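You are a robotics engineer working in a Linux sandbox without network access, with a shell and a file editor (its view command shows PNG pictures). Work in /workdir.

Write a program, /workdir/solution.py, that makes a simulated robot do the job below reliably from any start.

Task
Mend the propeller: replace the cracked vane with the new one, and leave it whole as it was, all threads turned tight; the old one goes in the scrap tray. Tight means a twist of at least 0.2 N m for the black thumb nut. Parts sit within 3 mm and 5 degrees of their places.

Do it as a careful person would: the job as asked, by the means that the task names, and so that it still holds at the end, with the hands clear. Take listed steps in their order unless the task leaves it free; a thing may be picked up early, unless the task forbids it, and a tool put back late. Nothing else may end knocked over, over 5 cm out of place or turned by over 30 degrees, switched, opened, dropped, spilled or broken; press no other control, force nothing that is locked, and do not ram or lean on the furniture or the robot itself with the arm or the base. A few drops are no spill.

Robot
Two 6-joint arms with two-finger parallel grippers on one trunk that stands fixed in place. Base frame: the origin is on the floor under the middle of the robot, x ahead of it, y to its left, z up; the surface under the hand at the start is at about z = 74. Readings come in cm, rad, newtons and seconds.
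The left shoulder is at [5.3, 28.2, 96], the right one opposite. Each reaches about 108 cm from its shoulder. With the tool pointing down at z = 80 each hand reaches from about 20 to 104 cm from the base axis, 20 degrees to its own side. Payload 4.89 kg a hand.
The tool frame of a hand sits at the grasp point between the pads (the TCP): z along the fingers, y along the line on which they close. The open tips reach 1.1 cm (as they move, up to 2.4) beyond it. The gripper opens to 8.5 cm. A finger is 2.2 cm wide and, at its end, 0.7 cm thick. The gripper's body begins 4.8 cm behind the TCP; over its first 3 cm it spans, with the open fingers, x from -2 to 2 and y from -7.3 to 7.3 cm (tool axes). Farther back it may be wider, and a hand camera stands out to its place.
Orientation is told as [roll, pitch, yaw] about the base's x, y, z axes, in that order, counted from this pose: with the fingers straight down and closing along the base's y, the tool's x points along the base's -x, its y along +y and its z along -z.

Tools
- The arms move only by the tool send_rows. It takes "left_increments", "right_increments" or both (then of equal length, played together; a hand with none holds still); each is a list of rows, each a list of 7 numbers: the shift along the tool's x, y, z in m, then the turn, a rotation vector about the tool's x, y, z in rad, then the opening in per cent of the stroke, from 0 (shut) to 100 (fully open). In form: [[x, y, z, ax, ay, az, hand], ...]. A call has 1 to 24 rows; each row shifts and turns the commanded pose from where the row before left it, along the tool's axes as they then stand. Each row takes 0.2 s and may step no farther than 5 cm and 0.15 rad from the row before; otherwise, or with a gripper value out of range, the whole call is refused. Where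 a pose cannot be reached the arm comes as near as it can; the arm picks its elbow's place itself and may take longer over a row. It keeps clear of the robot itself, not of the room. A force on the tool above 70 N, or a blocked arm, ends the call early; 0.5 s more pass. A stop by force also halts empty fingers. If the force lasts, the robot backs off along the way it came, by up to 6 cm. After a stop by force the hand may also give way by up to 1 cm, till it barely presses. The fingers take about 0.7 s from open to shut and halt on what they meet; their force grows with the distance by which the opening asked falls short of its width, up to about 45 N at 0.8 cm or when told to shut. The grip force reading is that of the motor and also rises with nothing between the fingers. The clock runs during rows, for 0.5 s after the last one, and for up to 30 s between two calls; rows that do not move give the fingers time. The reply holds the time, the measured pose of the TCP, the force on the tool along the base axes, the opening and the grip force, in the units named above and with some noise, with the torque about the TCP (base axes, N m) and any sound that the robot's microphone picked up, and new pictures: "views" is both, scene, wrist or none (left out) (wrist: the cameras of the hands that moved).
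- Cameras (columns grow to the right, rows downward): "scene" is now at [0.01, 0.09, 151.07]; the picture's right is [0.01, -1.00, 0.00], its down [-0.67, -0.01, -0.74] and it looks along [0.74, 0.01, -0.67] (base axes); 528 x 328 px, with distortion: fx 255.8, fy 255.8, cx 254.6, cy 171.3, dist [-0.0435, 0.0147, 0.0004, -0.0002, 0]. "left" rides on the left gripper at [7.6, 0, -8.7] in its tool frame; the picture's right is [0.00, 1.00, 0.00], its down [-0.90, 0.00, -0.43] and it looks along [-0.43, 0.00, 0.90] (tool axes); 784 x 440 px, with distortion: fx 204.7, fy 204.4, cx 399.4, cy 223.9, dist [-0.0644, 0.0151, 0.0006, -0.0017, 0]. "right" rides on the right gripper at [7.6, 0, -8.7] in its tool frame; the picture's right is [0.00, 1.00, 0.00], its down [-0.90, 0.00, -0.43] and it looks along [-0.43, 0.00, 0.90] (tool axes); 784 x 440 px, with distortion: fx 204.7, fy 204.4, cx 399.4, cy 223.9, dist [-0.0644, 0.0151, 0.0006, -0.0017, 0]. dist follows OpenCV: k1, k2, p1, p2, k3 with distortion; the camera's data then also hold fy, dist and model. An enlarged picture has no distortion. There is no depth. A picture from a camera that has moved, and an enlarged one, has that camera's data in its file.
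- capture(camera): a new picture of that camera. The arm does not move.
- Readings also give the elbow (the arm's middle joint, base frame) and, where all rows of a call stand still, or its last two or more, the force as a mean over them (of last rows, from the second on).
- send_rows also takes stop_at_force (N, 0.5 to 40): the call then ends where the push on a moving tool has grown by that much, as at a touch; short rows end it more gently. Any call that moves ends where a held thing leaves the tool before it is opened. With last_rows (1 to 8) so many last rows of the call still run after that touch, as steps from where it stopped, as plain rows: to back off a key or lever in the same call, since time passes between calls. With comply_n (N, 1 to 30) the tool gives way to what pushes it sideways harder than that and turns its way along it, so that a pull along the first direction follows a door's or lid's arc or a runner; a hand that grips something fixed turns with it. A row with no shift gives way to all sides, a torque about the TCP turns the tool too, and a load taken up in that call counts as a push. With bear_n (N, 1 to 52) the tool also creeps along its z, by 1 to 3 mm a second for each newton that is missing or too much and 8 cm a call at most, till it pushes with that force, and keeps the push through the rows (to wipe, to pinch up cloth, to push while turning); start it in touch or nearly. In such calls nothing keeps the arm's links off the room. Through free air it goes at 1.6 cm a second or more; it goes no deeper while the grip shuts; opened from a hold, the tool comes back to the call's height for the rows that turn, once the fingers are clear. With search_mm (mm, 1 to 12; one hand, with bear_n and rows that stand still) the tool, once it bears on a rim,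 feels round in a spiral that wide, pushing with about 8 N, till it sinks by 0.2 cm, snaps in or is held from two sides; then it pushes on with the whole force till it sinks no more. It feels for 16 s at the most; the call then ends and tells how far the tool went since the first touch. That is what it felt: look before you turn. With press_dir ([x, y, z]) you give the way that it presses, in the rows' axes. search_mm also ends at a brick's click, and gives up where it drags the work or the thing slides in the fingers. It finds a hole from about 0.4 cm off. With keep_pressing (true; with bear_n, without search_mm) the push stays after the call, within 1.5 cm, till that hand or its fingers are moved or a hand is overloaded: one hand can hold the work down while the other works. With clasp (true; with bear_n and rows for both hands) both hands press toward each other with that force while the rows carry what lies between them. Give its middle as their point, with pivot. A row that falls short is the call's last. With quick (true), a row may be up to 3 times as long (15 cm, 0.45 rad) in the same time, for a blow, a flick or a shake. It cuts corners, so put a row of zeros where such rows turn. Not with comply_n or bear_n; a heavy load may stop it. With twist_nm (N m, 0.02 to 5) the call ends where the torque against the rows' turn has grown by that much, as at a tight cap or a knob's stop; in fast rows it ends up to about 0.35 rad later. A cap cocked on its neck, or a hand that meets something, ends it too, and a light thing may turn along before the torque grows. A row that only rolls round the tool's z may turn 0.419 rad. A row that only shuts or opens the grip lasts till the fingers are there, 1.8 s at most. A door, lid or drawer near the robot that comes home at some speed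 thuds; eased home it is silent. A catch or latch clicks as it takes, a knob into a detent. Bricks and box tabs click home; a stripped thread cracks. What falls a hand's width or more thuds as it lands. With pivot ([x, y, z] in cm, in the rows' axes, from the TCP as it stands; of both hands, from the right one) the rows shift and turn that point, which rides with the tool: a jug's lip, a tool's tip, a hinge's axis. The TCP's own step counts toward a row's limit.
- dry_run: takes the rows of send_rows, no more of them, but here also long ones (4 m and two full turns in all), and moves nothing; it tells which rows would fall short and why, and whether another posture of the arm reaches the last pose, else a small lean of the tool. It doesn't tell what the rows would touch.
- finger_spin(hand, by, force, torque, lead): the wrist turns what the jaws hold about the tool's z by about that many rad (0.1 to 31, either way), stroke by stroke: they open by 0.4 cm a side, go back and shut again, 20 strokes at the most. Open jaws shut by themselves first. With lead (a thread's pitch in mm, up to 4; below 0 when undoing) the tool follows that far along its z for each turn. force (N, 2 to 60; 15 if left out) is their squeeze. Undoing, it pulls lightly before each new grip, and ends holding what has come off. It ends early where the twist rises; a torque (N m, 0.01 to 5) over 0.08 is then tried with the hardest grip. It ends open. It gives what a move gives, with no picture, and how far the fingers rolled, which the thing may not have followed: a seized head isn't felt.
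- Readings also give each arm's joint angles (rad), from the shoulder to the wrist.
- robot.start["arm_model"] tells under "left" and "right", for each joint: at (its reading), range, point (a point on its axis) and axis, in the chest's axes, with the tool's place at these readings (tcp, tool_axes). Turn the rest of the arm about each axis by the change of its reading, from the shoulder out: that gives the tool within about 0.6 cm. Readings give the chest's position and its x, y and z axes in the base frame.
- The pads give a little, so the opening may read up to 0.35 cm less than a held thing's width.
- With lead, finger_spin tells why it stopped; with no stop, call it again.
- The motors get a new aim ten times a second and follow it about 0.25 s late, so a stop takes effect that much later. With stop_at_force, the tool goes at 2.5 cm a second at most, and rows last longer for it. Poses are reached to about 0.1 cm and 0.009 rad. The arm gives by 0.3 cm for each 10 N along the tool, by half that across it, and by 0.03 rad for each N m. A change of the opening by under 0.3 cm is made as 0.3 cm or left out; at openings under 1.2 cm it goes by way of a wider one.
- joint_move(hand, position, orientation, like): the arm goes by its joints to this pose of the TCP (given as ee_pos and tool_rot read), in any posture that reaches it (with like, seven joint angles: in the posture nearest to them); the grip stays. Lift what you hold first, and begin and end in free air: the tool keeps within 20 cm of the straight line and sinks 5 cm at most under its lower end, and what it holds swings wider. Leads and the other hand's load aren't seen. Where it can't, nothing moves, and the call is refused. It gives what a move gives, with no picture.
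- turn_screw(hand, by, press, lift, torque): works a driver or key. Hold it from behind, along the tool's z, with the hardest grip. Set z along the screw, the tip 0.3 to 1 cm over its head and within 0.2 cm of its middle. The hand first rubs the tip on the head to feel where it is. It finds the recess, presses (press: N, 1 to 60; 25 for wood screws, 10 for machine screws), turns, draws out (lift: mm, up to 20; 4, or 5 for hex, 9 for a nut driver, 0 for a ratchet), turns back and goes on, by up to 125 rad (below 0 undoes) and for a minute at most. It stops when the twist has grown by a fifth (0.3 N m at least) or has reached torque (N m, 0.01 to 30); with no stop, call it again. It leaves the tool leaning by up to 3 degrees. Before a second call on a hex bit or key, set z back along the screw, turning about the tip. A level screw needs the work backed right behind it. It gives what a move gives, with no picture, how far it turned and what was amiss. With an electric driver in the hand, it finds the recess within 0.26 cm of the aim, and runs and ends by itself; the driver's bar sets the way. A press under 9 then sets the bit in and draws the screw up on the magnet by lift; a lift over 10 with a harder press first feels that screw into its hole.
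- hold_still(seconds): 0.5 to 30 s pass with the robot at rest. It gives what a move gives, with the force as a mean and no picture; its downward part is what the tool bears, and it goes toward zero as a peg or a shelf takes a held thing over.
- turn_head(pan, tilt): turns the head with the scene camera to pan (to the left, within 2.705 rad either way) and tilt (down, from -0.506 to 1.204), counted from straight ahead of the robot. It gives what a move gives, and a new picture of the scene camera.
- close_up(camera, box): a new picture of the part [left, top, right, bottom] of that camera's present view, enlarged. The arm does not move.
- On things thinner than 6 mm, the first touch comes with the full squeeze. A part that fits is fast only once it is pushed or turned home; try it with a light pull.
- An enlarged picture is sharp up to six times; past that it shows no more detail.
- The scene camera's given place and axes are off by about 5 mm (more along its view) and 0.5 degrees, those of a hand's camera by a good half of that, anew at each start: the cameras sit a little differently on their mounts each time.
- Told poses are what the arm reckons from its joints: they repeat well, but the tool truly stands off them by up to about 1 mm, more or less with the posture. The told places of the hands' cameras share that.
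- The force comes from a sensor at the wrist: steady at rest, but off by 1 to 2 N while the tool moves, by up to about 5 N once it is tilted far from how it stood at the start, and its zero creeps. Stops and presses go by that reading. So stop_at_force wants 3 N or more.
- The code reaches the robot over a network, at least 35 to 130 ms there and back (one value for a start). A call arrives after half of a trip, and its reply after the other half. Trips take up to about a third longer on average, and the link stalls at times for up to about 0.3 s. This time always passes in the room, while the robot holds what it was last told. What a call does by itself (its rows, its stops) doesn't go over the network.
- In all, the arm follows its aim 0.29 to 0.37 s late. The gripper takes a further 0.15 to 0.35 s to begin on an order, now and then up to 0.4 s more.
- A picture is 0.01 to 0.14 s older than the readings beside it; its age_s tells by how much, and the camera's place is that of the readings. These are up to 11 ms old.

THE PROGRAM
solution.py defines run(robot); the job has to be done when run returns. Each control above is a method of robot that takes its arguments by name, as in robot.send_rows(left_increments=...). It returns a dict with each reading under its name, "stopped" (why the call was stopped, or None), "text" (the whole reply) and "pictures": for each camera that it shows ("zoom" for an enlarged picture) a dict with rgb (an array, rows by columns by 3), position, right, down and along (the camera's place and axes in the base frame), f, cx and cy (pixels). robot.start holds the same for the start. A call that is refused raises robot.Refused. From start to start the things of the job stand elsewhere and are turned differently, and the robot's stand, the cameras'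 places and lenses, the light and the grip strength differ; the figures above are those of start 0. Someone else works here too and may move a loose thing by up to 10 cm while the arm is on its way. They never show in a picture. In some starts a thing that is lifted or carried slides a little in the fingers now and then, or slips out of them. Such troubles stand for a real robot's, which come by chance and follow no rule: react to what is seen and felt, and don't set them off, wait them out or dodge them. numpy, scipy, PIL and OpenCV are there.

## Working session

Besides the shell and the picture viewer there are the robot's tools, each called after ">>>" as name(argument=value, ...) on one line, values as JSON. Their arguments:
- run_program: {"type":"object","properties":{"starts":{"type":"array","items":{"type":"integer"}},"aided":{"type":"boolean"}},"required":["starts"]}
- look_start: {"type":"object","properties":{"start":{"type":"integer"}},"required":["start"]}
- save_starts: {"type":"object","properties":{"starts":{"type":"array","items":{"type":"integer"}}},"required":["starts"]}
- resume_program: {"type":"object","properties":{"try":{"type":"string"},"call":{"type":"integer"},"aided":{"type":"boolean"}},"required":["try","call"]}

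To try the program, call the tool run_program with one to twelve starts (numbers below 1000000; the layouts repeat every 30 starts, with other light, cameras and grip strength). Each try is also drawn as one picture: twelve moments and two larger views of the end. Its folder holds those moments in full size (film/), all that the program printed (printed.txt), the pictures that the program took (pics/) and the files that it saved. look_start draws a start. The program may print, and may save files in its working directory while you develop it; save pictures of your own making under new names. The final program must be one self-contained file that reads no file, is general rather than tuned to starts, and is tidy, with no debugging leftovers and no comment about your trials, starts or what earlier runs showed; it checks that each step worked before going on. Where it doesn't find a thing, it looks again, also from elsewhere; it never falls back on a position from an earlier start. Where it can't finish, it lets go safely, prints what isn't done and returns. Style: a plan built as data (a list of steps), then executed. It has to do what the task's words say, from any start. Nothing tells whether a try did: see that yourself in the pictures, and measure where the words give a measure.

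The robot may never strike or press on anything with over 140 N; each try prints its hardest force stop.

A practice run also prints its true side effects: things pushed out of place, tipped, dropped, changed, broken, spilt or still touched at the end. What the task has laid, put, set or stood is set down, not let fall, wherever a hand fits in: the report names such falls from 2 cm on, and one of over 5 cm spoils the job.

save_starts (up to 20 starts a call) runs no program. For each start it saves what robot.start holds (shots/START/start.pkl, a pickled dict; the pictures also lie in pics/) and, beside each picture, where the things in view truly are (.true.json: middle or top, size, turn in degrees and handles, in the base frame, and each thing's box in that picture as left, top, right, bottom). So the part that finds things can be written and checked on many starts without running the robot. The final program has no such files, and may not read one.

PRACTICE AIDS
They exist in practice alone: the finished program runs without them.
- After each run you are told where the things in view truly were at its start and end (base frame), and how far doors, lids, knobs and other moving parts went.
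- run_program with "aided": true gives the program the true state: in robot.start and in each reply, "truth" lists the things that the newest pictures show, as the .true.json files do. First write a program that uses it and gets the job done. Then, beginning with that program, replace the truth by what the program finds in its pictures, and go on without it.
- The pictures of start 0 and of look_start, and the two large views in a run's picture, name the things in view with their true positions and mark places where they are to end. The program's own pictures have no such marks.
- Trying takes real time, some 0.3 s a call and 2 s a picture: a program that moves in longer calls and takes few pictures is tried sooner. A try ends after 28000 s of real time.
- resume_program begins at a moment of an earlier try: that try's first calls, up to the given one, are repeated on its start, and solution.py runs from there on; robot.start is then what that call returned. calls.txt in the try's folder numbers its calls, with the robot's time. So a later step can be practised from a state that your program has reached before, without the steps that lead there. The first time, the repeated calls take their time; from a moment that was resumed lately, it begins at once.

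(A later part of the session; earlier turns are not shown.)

>>> run_program(starts=[144,158,2,3,13,19,21,28], aided=true)

```text
start 144: the program ran to its end; ended at 1473 s after 642 calls; force stops 0; side effects: none; picture: runs/034_start144/film.png
truly, at the start (base frame, cm): propeller hub middle [80.9, -13.7, 76.3], turned -135.0 degrees; vane middle [74.7, -19.9, 75.5], turned -135.0 degrees; vane middle [83.2, -22.2, 75.5], turned -75.0 degrees; vane middle [89.4, -16.0, 75.5], turned -15.0 degrees; vane middle [87.1, -7.5, 75.5], turned 45.0 degrees; vane middle [78.6, -5.2, 75.5], turned 105.0 degrees; vane middle [81.3, -35.5, 75.4], turned 0.0 degrees; clamp plate middle [80.9, -13.7, 77.2], turned -135.0 degrees; black thumb nut middle [79.9, -17.4, 78.0], turned -135.0 degrees; black thumb nut middle [84.5, -12.7, 78.0], turned -135.0 degrees; black thumb nut middle [78.2, -11.0, 78.0], turned -135.0 degrees; cracked vane middle [72.4, -11.4, 75.5], turned 165.0 degrees; scrap tray top [75.6, 16.0, 74.4], turned 61.0 degrees; scrap tray middle [75.6, 16.0, 75.7], turned 61.0 degrees
truly, at the end (base frame, cm): propeller hub middle [80.7, -13.7, 76.3], turned -137.0 degrees; vane middle [74.2, -19.6, 75.5], turned -137.0 degrees; vane middle [82.6, -22.2, 75.5], turned -77.0 degrees; vane middle [89.1, -16.3, 75.5], turned -18.0 degrees; vane middle [87.2, -7.7, 75.5], turned 43.0 degrees; vane middle [78.7, -5.1, 75.5], turned 103.0 degrees; vane middle [72.2, -11.0, 75.5], turned 163.0 degrees; clamp plate middle [80.6, -13.6, 77.3], turned -138.0 degrees; black thumb nut middle [78.1, -10.9, 78.0], turned -61.0 degrees; black thumb nut middle [84.4, -12.8, 78.0], turned 40.0 degrees; black thumb nut middle [79.6, -17.3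, 78.0], turned -91.0 degrees; cracked vane middle [75.9, 16.1, 75.1], turned 152.0 degrees; scrap tray top [75.6, 16.0, 74.4], turned 61.0 degrees
INJECT thumb nut r=12.7
take off nut 1: the thumb nut slipped out of the fingers
INJECT thumb nut r=2.7
take off nut 2: the thumb nut slipped out of the fingers
INJECT thumb nut r=10.7
take off nut 3: the thumb nut slipped out of the fingers
INJECT thumb nut r=10.2
put nut 1 on its stud: the thumb nut slipped out of the fingers
INJECT thumb nut r=5.0
put nut 3 on its stud: the thumb nut slipped out of the fingers
Not done: tighten nut 1; tighten nut 2; tighten nut 3; check that nut 1 is still tight; check that nut 2 is still tight; check that nut 3 is still tight; releas

start 158: the program ran to its end; ended at 2093 s after 934 calls; force stops 0; side effects: none; picture: runs/034_start158/film.png
truly, at the start (base frame, cm): propeller hub middle [88.5, -28.1, 76.3], turned -34.0 degrees; vane middle [95.8, -32.9, 75.5], turned -33.0 degrees; vane middle [96.3, -24.2, 75.5], turned 26.0 degrees; vane middle [89.0, -19.3, 75.5], turned 87.0 degrees; vane middle [81.1, -23.2, 75.5], turned 146.0 degrees; vane middle [80.6, -32.0, 75.5], turned -154.0 degrees; vane middle [86.3, -50.5, 75.4], turned 0.0 degrees; clamp plate middle [88.5, -28.1, 77.2], turned -34.0 degrees; black thumb nut middle [92.3, -28.3, 78.0], turned -34.0 degrees; black thumb nut middle [86.8, -24.7, 78.0], turned -34.0 degrees; black thumb nut middle [86.4, -31.3, 78.0], turned -34.0 degrees; cracked vane middle [87.9, -36.9, 75.5], turned -94.0 degrees; scrap tray top [88.4, 18.4, 74.4], turned -113.0 degrees
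truly, at the end (base frame, cm): propeller hub middle [88.3, -28.2, 76.3], turned -36.0 degrees; vane middle [95.3, -33.5, 75.5], turned -37.0 degrees; vane middle [96.4, -24.8, 75.5], turned 23.0 degrees; vane middle [89.3, -19.5, 75.5], turned 83.0 degrees; vane middle [81.2, -23.0, 75.5], turned 144.0 degrees; vane middle [80.2, -31.7, 75.5], turned -157.0 degrees; vane middle [87.2, -37.0, 75.5], turned -97.0 degrees; clamp plate middle [88.3, -28.2, 77.3], turned -37.0 degrees; black thumb nut middle [86.0, -31.3, 78.0], turned 153.0 degrees; black thumb nut middle [86.7, -24.8, 78.1], turned -50.0 degrees; black thumb nut middle [92.0, -28.7, 78.1], turned 100.0 degrees; cracked vane middle [88.3, 18.1, 75.1], turned 159.0 degrees; scrap tray top [88.4, 18.4, 74.4], turned -113.0 degrees
INJECT thumb nut r=9.5
take off nut 2: the thumb nut slipped out of the fingers
INJECT thumb nut r=3.7
take off nut 3: the thumb nut slipped out of the fingers
INJECT cracked vane r=4.7
put the cracked vane in the scrap tray: the cracked vane slipped out of the fingers
INJECT new vane r=19.8
fit the new vane: the new vane slipped out of the fingers
fit the new vane: the new vane slipped out of the fingers
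fit the new vane: the new vane does not come free
INJECT thumb nut r=13.6
put nut 1 on its stud: the thumb nut slipped out of the fingers
INJECT thumb nut r=8.2
put nut 2 on its stud: the thumb nut slipped out of the fingers
INJECT thumb nut r=14.5
put nut 3 on its stud: the thumb nut slipped out of the fingers
Not done: tighten nut 1; tighten nut 2; tighten nut 3; check that nut 1 is still tight; check that nut 2 is still tight; check that nut 3 is still tight; releas

start 2: the program ran to its end; ended at 1657 s after 758 calls; force stops 0; side effects: none; picture: runs/034_start2/film.png
truly, at the start (base frame, cm): propeller hub middle [84.2, 13.2, 76.3], turned -114.0 degrees; vane middle [80.6, 5.2, 75.5], turned -114.0 degrees; vane middle [89.3, 6.1, 75.5], turned -54.0 degrees; vane middle [92.9, 14.1, 75.5], turned 6.0 degrees; vane middle [87.8, 21.2, 75.5], turned 66.0 degrees; vane middle [79.0, 20.3, 75.5], turned 126.0 degrees; vane middle [81.3, -35.5, 75.4], turned 0.0 degrees; clamp plate middle [84.1, 13.2, 77.2], turned -114.0 degrees; black thumb nut middle [84.5, 9.4, 78.0], turned -114.0 degrees; black thumb nut middle [87.2, 15.4, 78.0], turned -114.0 degrees; black thumb nut middle [80.7, 14.8, 78.0], turned -114.0 degrees; cracked vane middle [75.4, 12.3, 75.5], turned -174.0 degrees; scrap tray top [83.6, 39.8, 74.4], turned -105.0 degrees; scrap tray middle [83.6, 39.8, 75.7], turned -105.0 degrees
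truly, at the end (base frame, cm): propeller hub middle [84.0, 13.0, 76.3], turned -117.0 degrees; vane middle [80.1, 5.1, 75.5], turned -116.0 degrees; vane middle [88.8, 5.7, 75.5], turned -56.0 degrees; vane middle [92.7, 13.5, 75.5], turned 3.0 degrees; vane middle [87.9, 20.9, 75.5], turned 63.0 degrees; vane middle [79.1, 20.4, 75.5], turned 123.0 degrees; vane middle [75.2, 12.5, 75.5], turned -176.0 degrees; clamp plate middle [83.9, 13.0, 77.3], turned -116.0 degrees; black thumb nut middle [84.2, 9.2, 78.0], turned 129.0 degrees; black thumb nut middle [87.1, 15.1, 78.0], turned 62.0 degrees; black thumb nut middle [80.6, 14.7, 78.0], turned 39.0 degrees; cracked vane middle [83.4, 40.1, 75.1], turned -14.0 degrees; scrap tray top [83.6, 39.9, 74.4], turned -105.0 degrees; scrap tray middle [83.6, 39.9, 75.7], turned -105.0 degrees
INJECT thumb nut r=15.7
take off nut 2: the thumb nut slipped out of the fingers
INJECT thumb nut r=8.0
take off nut 3: the thumb nut slipped out of the fingers
INJECT clamp plate r=9.7
take off the clamp plate: the clamp plate slipped out of the fingers
INJECT new vane r=24.7
fit the new vane: the new vane slipped out of the fingers
INJECT thumb nut r=14.9
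put nut 1 on its stud: the thumb nut slipped out of the fingers
INJECT thumb nut r=10.8
put nut 2 on its stud: the thumb nut slipped out of the fingers
Not done: tighten nut 1; tighten nut 2; tighten nut 3; check that nut 1 is still tight; check that nut 2 is still tight; check that nut 3 is still tight; releas

start 3: the program ran to its end; ended at 1830 s after 861 calls; force stops 0; side effects: none; picture: runs/034_start3/film.png
truly, at the start (base frame, cm): propeller hub middle [81.6, -2.0, 76.3], turned -96.0 degrees; vane middle [80.8, -10.8, 75.5], turned -96.0 degrees; vane middle [88.8, -7.2, 75.5], turned -36.0 degrees; vane middle [89.7, 1.6, 75.5], turned 24.0 degrees; vane middle [82.5, 6.7, 75.5], turned 84.0 degrees; vane middle [74.5, 3.1, 75.5], turned 144.0 degrees; vane middle [81.3, -30.5, 75.4], turned 0.0 degrees; clamp plate middle [81.6, -2.0, 77.2], turned -96.0 degrees; black thumb nut middle [83.2, -5.5, 78.0], turned -96.0 degrees; black thumb nut middle [83.9, 1.0, 78.0], turned -96.0 degrees; black thumb nut middle [77.9, -1.7, 78.0], turned -96.0 degrees; cracked vane middle [73.6, -5.7, 75.5], turned -156.0 degrees; scrap tray top [85.0, 32.5, 74.4], turned -119.0 degrees; scrap tray middle [85.0, 32.5, 75.7], turned -119.0 degrees
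truly, at the end (base frame, cm): propeller hub middle [81.3, -2.1, 76.3], turned -91.0 degrees; vane middle [81.2, -10.9, 75.5], turned -90.0 degrees; vane middle [88.8, -6.7, 75.5], turned -31.0 degrees; vane middle [89.0, 2.1, 75.5], turned 29.0 degrees; vane middle [81.4, 6.6, 75.5], turned 89.0 degrees; vane middle [73.8, 2.4, 75.5], turned 149.0 degrees; vane middle [73.6, -6.5, 75.5], turned -150.0 degrees; clamp plate middle [81.2, -2.1, 77.2], turned -90.0 degrees; black thumb nut middle [83.2, 1.1, 78.0], turned -44.0 degrees; black thumb nut middle [83.2, -5.5, 78.0], turned -72.0 degrees; black thumb nut middle [77.5, -2.1, 78.0], turned 94.0 degrees; cracked vane middle [85.2, 32.5, 75.1], turned 153.0 degrees; scrap tray top [85.0, 32.5, 74.4], turned -119.0 degrees; scrap tray middle [85.0, 32.5, 75.7], turned -119.0 degrees
INJECT thumb nut r=7.0
take off nut 1: the thumb nut slipped out of the fingers
INJECT thumb nut r=13.4
take off nut 2: the thumb nut slipped out of the fingers
INJECT thumb nut r=5.1
take off nut 3: the thumb nut slipped out of the fingers
INJECT clamp plate r=8.8
take off the clamp plate: the clamp plate slipped out of the fingers
INJECT cracked vane r=6.1
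put the cracked vane in the scrap tray: the cracked vane slipped out of the fingers
put the cracked vane in the scrap tray: the fingers met something on their way to the cracked vane
INJECT clamp plate r=18.8
put the clamp plate back: the clamp plate slipped out of the fingers
INJECT thumb nut r=5.7
put nut 1 on its stud: the thumb nut slipped out of the fingers
Not done: tighten nut 1; tighten nut 2; tighten nut 3; check that nut 1 is still tight; check that nut 2 is still tight; check that nut 3 is still tight; releas

start 13: the program ran to its end; ended at 1919 s after 884 calls; force stops 0; side effects: none; picture: runs/034_start13/film.png
truly, at the start (base frame, cm): propeller hub middle [91.0, -17.1, 76.3], turned -88.0 degrees; vane middle [91.3, -25.8, 75.5], turned -88.0 degrees; vane middle [98.8, -21.2, 75.5], turned -28.0 degrees; vane middle [98.5, -12.4, 75.5], turned 32.0 degrees; vane middle [90.7, -8.3, 75.5], turned 92.0 degrees; vane middle [83.3, -12.9, 75.5], turned 152.0 degrees; vane middle [86.3, -50.5, 75.4], turned 0.0 degrees; clamp plate middle [91.0, -17.1, 77.2], turned -88.0 degrees; black thumb nut middle [93.0, -20.3, 78.0], turned -88.0 degrees; black thumb nut middle [92.8, -13.7, 78.0], turned -88.0 degrees; black thumb nut middle [87.2, -17.2, 78.0], turned -88.0 degrees; cracked vane middle [83.5, -21.7, 75.5], turned -148.0 degrees; scrap tray top [85.3, 18.5, 74.4], turned -58.0 degrees; scrap tray middle [85.3, 18.5, 75.7], turned -58.0 degrees
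truly, at the end (base frame, cm): propeller hub middle [89.3, -17.7, 76.3], turned -94.0 degrees; vane middle [88.7, -26.4, 75.5], turned -94.0 degrees; vane middle [96.6, -22.6, 75.5], turned -34.0 degrees; vane middle [97.3, -13.8, 75.5], turned 26.0 degrees; vane middle [90.0, -8.9, 75.5], turned 86.0 degrees; vane middle [82.0, -12.8, 75.5], turned 146.0 degrees; vane middle [81.4, -21.5, 75.5], turned -154.0 degrees; clamp plate middle [89.3, -17.7, 77.2], turned -93.0 degrees; black thumb nut middle [91.4, -14.5, 78.0], turned -29.0 degrees; black thumb nut middle [85.5, -17.4, 78.0], turned -123.0 degrees; black thumb nut middle [91.0, -21.1, 78.0], turned -94.0 degrees; cracked vane middle [85.2, 18.7, 75.1], turned 35.0 degrees; scrap tray top [85.3, 18.5, 74.4], turned -58.0 degrees
INJECT thumb nut r=15.2
take off nut 1: the thumb nut slipped out of the fingers
INJECT thumb nut r=7.4
take off nut 3: the thumb nut slipped out of the fingers
INJECT clamp plate r=9.8
take off the clamp plate: the clamp plate slipped out of the fingers
INJECT new vane r=16.1
fit the new vane: the new vane slipped out of the fingers
INJECT clamp plate r=16.4
put the clamp plate back: the clamp plate slipped out of the fingers
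INJECT thumb nut r=6.4
put nut 1 on its stud: the thumb nut slipped out of the fingers
INJECT thumb nut r=9.9
put nut 2 on its stud: the thumb nut slipped out of the fingers
INJECT thumb nut r=12.0
put nut 3 on its stud: the thumb nut slipped out of the fingers
Not done: tighten nut 1; tighten nut 2; tighten nut 3; check that nut 1 is still tight; check that nut 2 is still tight; check that nut 3 is still tight; releas

start 19: the program ran to its end; ended at 1836 s after 829 calls; force stops 0; side effects: none; picture: runs/034_start19/film.png
truly, at the start (base frame, cm): propeller hub middle [77.3, 7.1, 76.3], turned -148.0 degrees; vane middle [69.8, 2.4, 75.5], turned -148.0 degrees; vane middle [77.6, -1.7, 75.5], turned -88.0 degrees; vane middle [85.1, 3.0, 75.5], turned -28.0 degrees; vane middle [84.7, 11.8, 75.5], turned 32.0 degrees; vane middle [76.9, 15.9, 75.5], turned 92.0 degrees; vane middle [81.3, -40.5, 75.4], turned 0.0 degrees; clamp plate middle [77.3, 7.1, 77.2], turned -148.0 degrees; black thumb nut middle [75.5, 3.7, 78.0], turned -148.0 degrees; black thumb nut middle [81.1, 7.2, 78.0], turned -148.0 degrees; black thumb nut middle [75.3, 10.3, 78.0], turned -148.0 degrees; cracked vane middle [69.5, 11.2, 75.5], turned 152.0 degrees; scrap tray top [75.3, 34.9, 74.4], turned -63.0 degrees; scrap tray middle [75.3, 34.9, 75.7], turned -63.0 degrees
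truly, at the end (base frame, cm): propeller hub middle [77.0, 5.9, 76.3], turned -152.0 degrees; vane middle [69.2, 1.8, 75.5], turned -152.0 degrees; vane middle [76.7, -2.8, 75.5], turned -91.0 degrees; vane middle [84.4, 1.3, 75.5], turned -32.0 degrees; vane middle [84.8, 10.0, 75.5], turned 27.0 degrees; vane middle [77.3, 14.7, 75.5], turned 88.0 degrees; vane middle [69.5, 10.6, 75.5], turned 148.0 degrees; clamp plate middle [76.9, 6.0, 77.2], turned -151.0 degrees; black thumb nut middle [80.8, 5.8, 78.0], turned -139.0 degrees; black thumb nut middle [75.2, 9.3, 78.0], turned 34.0 degrees; black thumb nut middle [75.0, 2.7, 78.0], turned 34.0 degrees; cracked vane middle [74.9, 35.1, 75.1], turned 28.0 degrees; scrap tray top [75.2, 34.9, 74.4], turned -63.0 degrees; scrap tray middle [75.2, 34.9, 75.7], turned -63.0 degrees
INJECT clamp plate r=1.5
take off the clamp plate: the clamp plate slipped out of the fingers
INJECT cracked vane r=20.7
put the cracked vane in the scrap tray: the cracked vane slipped out of the fingers
INJECT new vane r=5.4
fit the new vane: the new vane slipped out of the fingers
INJECT clamp plate r=1.5
put the clamp plate back: the clamp plate slipped out of the fingers
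put nut 1 on its stud: the thumb nut slipped out of the fingers
INJECT thumb nut r=5.4
put nut 1 on its stud: the thumb nut slipped out of the fingers
INJECT thumb nut r=12.0
put nut 2 on its stud: the thumb nut slipped out of the fingers
INJECT thumb nut r=0.9
put nut 3 on its stud: the thumb nut slipped out of the fingers
Not done: tighten nut 1; tighten nut 2; tighten nut 3; check that nut 1 is still tight; check that nut 2 is still tight; check that nut 3 is still tight; releas

start 21: the program ran to its end; ended at 1581 s after 716 calls; force stops 0; side effects: none; picture: runs/034_start21/film.png
truly, at the start (base frame, cm): propeller hub middle [90.5, -19.1, 76.3], turned -104.0 degrees; vane middle [88.4, -27.6, 75.5], turned -104.0 degrees; vane middle [96.9, -25.2, 75.5], turned -44.0 degrees; vane middle [99.0, -16.7, 75.5], turned 16.0 degrees; vane middle [92.7, -10.6, 75.5], turned 76.0 degrees; vane middle [84.2, -13.0, 75.5], turned 136.0 degrees; vane middle [86.3, -40.5, 75.4], turned 0.0 degrees; clamp plate middle [90.5, -19.1, 77.2], turned -104.0 degrees; black thumb nut middle [91.6, -22.7, 78.0], turned -104.0 degrees; black thumb nut middle [86.8, -18.2, 78.0], turned -104.0 degrees; cracked vane middle [82.1, -21.5, 75.5], turned -164.0 degrees; scrap tray top [92.7, 14.0, 74.4], turned 169.0 degrees; scrap tray middle [92.7, 14.0, 75.7], turned 169.0 degrees
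truly, at the end (base frame, cm): propeller hub middle [88.2, -19.9, 76.3], turned -107.0 degrees; vane middle [85.6, -28.3, 75.5], turned -107.0 degrees; vane middle [94.2, -26.4, 75.5], turned -47.0 degrees; vane middle [96.9, -18.1, 75.5], turned 11.0 degrees; vane middle [90.9, -11.4, 75.5], turned 72.0 degrees; vane middle [82.2, -13.5, 75.5], turned 133.0 degrees; vane middle [79.6, -21.7, 75.5], turned -169.0 degrees; clamp plate middle [88.2, -19.9, 77.2], turned -106.0 degrees; black thumb nut middle [89.1, -23.6, 78.0], turned 61.0 degrees; black thumb nut middle [84.6, -18.8, 78.0], turned 75.0 degrees; black thumb nut middle [91.0, -17.3, 78.0], turned 85.0 degrees; cracked vane middle [92.7, 14.2, 75.1], turned -123.0 degrees; scrap tray top [92.7, 14.0, 74.4], turned 169.0 degrees
INJECT thumb nut r=12.4
take off nut 2: the thumb nut slipped out of the fingers
INJECT new vane r=7.5
fit the new vane: the new vane slipped out of the fingers
INJECT clamp plate r=2.9
put the clamp plate back: the clamp plate slipped out of the fingers
put the clamp plate back: the clamp plate is nowhere to be seen
INJECT thumb nut r=9.1
put nut 1 on its stud: the thumb nut slipped out of the fingers
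INJECT thumb nut r=11.8
put nut 2 on its stud: the thumb nut slipped out of the fingers
Not done: tighten nut 1; tighten nut 2; tighten nut 3; check that nut 1 is still tight; check that nut 2 is still tight; check that nut 3 is still tight; releas

start 28: the program ran to its end; ended at 1520 s after 716 calls; force stops 1, the hardest at 70 N; side effects: none; picture: runs/034_start28/film.png
truly, at the start (base frame, cm): propeller hub middle [87.1, -22.0, 76.3], turned -74.0 degrees; vane middle [89.6, -30.5, 75.5], turned -74.0 degrees; vane middle [95.6, -24.1, 75.5], turned -14.0 degrees; vane middle [93.2, -15.7, 75.5], turned 46.0 degrees; vane middle [84.7, -13.6, 75.5], turned 106.0 degrees; vane middle [78.6, -19.9, 75.5], turned 166.0 degrees; vane middle [86.3, -50.5, 75.4], turned 0.0 degrees; clamp plate middle [87.1, -22.0, 77.2], turned -74.0 degrees; black thumb nut middle [89.8, -24.6, 78.0], turned -74.0 degrees; black thumb nut middle [88.0, -18.3, 78.0], turned -74.0 degrees; black thumb nut middle [83.5, -23.1, 78.0], turned -74.0 degrees; cracked vane middle [81.0, -28.4, 75.5], turned -134.0 degrees; scrap tray top [96.5, 21.3, 74.4], turned -53.0 degrees
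truly, at the end (base frame, cm): propeller hub middle [79.5, -40.7, 76.3], turned -112.0 degrees; vane middle [76.1, -48.9, 75.4], turned -112.0 degrees; vane middle [84.9, -47.6, 75.7], turned -52.0 degrees; vane middle [88.2, -39.5, 75.3], turned 8.0 degrees; vane middle [82.8, -32.5, 75.3], turned 68.0 degrees; vane middle [74.0, -33.8, 75.4], turned 129.0 degrees; vane middle [70.8, -41.8, 75.3], turned -172.0 degrees; clamp plate middle [89.3, -34.6, 76.6], turned 165.0 degrees; black thumb nut middle [78.9, -0.9, 75.1], turned 111.0 degrees; black thumb nut middle [71.4, -54.4, 75.1], turned -7.0 degrees; black thumb nut middle [81.4, -46.9, 75.5], turned 144.0 degrees; cracked vane middle [96.9, 21.0, 75.1], turned -139.0 degrees; scrap tray top [96.8, 21.1, 74.4], turned -52.0 degrees
INJECT thumb nut r=4.8
take off nut 1: the thumb nut slipped out of the fingers
INJECT thumb nut r=3.8
take off nut 3: the thumb nut slipped out of the fingers
INJECT clamp plate r=7.3
take off the clamp plate: the clamp plate slipped out of the fingers
INJECT cracked vane r=22.7
put the cracked vane in the scrap tray: the cracked vane slipped out of the fingers
put the cracked vane in the scrap tray: the cracked vane slipped out of the fingers
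INJECT new vane r=6.8
fit the new vane: the new vane slipped out of the fingers
INJECT clamp plate r=0.0
put the clamp plate back: the clamp plate slipped out of the fingers
put the clamp plate back: the fingers shut to 0.0 cm instead of 3.0
put the clamp plate back: the fingers shut to 0.0 cm instead of 3.0
put the clamp plate back: the fingers shut to 0.0 cm instead of 3.0
put the clamp plate back: the fingers shut to 0.0 cm instead of 3.0
put the clamp plate back: the fingers shut to 0.0 cm instead of 3.0
put the clamp plate back: the fingers shut to 0.0 cm instead of 3.0
put the clamp plate back: the fingers shut to 0.0 cm instead of 3.0
Not done: put the clamp plate back; put nut 1 on its stud; run nut 1 down; put nut 2 on its stud; run nut 2 down; put nut 3 on its stud; run nut 3 down; bring t
```

```bash
cd /workdir; ls; wc -l src/*.py; grep -n -E "STOP|LOC|GRIP|SLIPOUT|DRAG|INJECT|STEP" runs/034_start28/log.txt | tail -80
```

```text
dev
main.py
mk.sh
pics
runs
shots
solution.py
src
src_v1
src_v2
src_v3
src_v4
start0
   268 src/a_base.py
   338 src/b_vision.py
   284 src/c_arm.py
   328 src/d_things.py
  1041 src/e_job.py
  2259 total
25:      #38 t74 STOP stopped in row 24 (left hand): the force on the tool changed by as much as was asked [83.45, -9.34, 75.93] F[-1.4, -0.3, 2.7]
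40:INJECT thumb nut r=4.8
44:  LOC #89 thumb nut True mid [85.7, -24.2, 78.0] tilt 0 r 2.7 cpu 11 | ([85.6, -24.1, 78.0], 0, 0.11)
45:  GRIP ([85.68, -24.16, 80.89, 150.0, 0.0, 0.0], 2.44, 0.7, 0.34)
48:  SLIPOUT thumb nut [0.0, 0.0, 0.0]
50:      #102 t229 STOP stopped in row 10 (right hand): the force on the tool changed by as much as was asked [78.18, -41.98, 78.0] F[-0.2, 0.5, 0.7]
53:  LOC #119 thumb nut True mid [78.1, -41.9, 75.1] tilt 0 r 22.0 cpu 6 | ([78.1, -41.9, 75.1], 0, 0.05)
71:      #154 t355 STOP stopped in row 13 (right hand): the force on the tool changed by as much as was asked [85.99, -42.94, 77.77] F[-0.6, 0.2, 0.6]
88:INJECT thumb nut r=3.8
92:  LOC #208 thumb nut True mid [89.9, -24.6, 78.6] tilt 0 r 3.8 cpu 14 | ([89.9, -24.6, 78.6], 0, 0.04)
93:  GRIP ([89.94, -24.61, 81.13, 135.0, 0.0, 0.0], 2.44, 0.0, 0.6)
96:  SLIPOUT thumb nut [0.0, 0.0, 0.0]
98:      #220 t518 STOP stopped in row 12 (right hand): the force on the tool changed by as much as was asked [79.05, -0.94, 77.61] F[-0.7, 0.2, 1.0]
101:  LOC #237 thumb nut True mid [79.0, -0.9, 75.1] tilt 0 r 22.5 cpu 10 | ([78.9, -0.9, 75.1], 0, 0.14)
111:INJECT clamp plate r=7.3
115:  LOC #269 clamp plate True mid [85.8, -14.3, 76.7] tilt 3 r 7.8 cpu 14 | ([85.7, -14.2, 77.4], 3, 0.67)
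116:  GRIP ([85.76, -14.1, 79.76, -104.2, -2.8, 0.8], 2.98, 0.0, 0.6)
119:  SLIPOUT clamp plate [0.0, 0.0, 0.0]
121:      #282 t645 STOP stopped in row 13 (right hand): the force on the tool changed by as much as was asked [78.57, 10.49, 77.34] F[-1.3, 0.3, 0.6]
124:  LOC #298 clamp plate True mid [78.6, 10.6, 74.3] tilt 0 r 33.6 cpu 9 | ([78.5, 10.6, 75.0], 0, 0.71)
131:INJECT cracked vane r=22.7
135:  LOC #334 cracked vane True mid [87.2, -1.1, 74.7] tilt 23 r 20.8 cpu 9 | ([87.3, -1.0, 74.7], 23, 0.13)
136:  GRIP ([89.32, -0.59, 77.75, -158.0, 40.4, -13.7], 1.1, 1.3, 0.6)
139:  SLIPOUT cracked vane [0.0, 0.0, 0.0]
141:      #348 t791 STOP stopped in row 12 (left hand): the force on the tool changed by as much as was asked [89.59, 3.64, 77.86] F[-2.3, -0.4, 2.3]
144:  LOC #365 cracked vane True mid [88.6, 6.0, 74.8] tilt 23 r 28.0 cpu 6 | ([88.7, 6.0, 74.7], 23, 0.11)
145:  GRIP ([88.52, 3.21, 77.76, 101.0, 27.9, -24.8], 1.0, 0.0, 0.59)
148:  SLIPOUT cracked vane [0.0, 0.0, 0.0]
150:      #378 t851 STOP stopped in row 11 (left hand): the force on the tool changed by as much as was asked [80.48, 24.45, 78.1] F[-1.7, -0.6, 2.0]
153:  LOC #394 cracked vane True mid [78.5, 26.7, 74.8] tilt 22 r 49.4 cpu 4 | ([78.5, 26.7, 74.7], 23, 0.05)
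157:      #409 t912 STOP stopped in row 2 (left hand): the held thing left the tool [99.2, 22.8, 79.34] F[0.5, -0.4, -1.3]
161:  LOC #426 cracked vane True mid [96.8, 20.9, 75.1] tilt 23 r 43.9 cpu 5 | ([96.9, 21.0, 75.1], 23, 0.17)
167:INJECT new vane r=6.8
171:  LOC #461 new vane True mid [74.9, -24.3, 74.8] tilt 23 r 12.5 cpu 7 | ([74.9, -24.3, 74.7], 23, 0.06)
172:  GRIP ([74.84, -27.1, 77.75, 101.0, 27.8, -24.4], 1.0, 0.0, 0.58)
175:  SLIPOUT new vane [0.0, 0.0, 0.0]
177:      #476 t1037 STOP stopped in row 11 (right hand): the force on the tool changed by as much as was asked [76.83, -65.99, 78.04] F[0.1, -0.2, 1.8]
180:  LOC #492 new vane True mid [77.0, -63.0, 74.8] tilt 23 r 42.1 cpu 5 | ([76.9, -62.9, 74.7], 23, 0.09)
196:INJECT clamp plate r=0.0
197:      #534 t1142 STOP stopped in row 19 (right hand): the force on the tool passed its limit at 70 N (the readings are fro [84.17, -44.66, 85.31] F[-0.5, 0.5, 0.4]
201:  LOC #550 clamp plate True mid [79.6, -40.7, 75.9] tilt 0 r 20.2 cpu 9 | ([89.3, -34.6, 76.5], 19, 11.53)
202:  GRIP ([79.56, -40.74, 78.88, 34.1, -0.1, -0.3], 2.98, 0.0, 0.53)
208:  LOC #573 clamp plate True mid [79.6, -40.7, 75.8] tilt 0 r 20.2 cpu 10 | ([89.3, -34.6, 76.5], 19, 11.52)
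209:  GRIP ([79.57, -40.73, 78.87, -139.8, -0.1, 0.2], 2.98, 0.0, 0.6)
215:  LOC #597 clamp plate True mid [79.6, -40.7, 75.9] tilt 0 r 20.1 cpu 10 | ([89.3, -34.6, 76.5], 19, 11.49)
216:  GRIP ([79.59, -40.73, 78.88, -166.0, 0.1, -0.1], 2.98, 0.0, 0.29)
222:  LOC #620 clamp plate True mid [79.6, -40.7, 75.9] tilt 0 r 20.2 cpu 9 | ([89.3, -34.6, 76.5], 19, 11.5)
223:  GRIP ([79.57, -40.75, 78.89, -107.6, 0.2, 0.3], 2.98, 0.0, 0.29)
229:  LOC #643 clamp plate True mid [79.6, -40.7, 75.9] tilt 0 r 20.2 cpu 9 | ([89.3, -34.6, 76.6], 19, 11.5)
230:  GRIP ([79.59, -40.74, 78.9, -72.6, 0.0, 0.3], 2.98, 0.0, 0.3)
236:  LOC #666 clamp plate False mid [79.6, -40.7, 75.9] tilt 0 r 20.2 cpu 9 | ([89.3, -34.6, 76.6], 19, 11.5)
239:  LOC #682 clamp plate True mid [79.6, -40.7, 75.9] tilt 0 r 20.2 cpu 9 | ([89.3, -34.6, 76.6], 19, 11.52)
240:  GRIP ([79.55, -40.73, 78.91, -42.1, -0.3, 0.3], 2.98, 0.0, 0.31)
246:  LOC #706 clamp plate True mid [79.6, -40.7, 75.9] tilt 0 r 20.2 cpu 8 | ([89.3, -34.6, 76.6], 19, 11.5)
247:  GRIP ([79.58, -40.74, 78.88, 150.3, 0.2, -0.2], 2.98, 0.0, 0.28)
```

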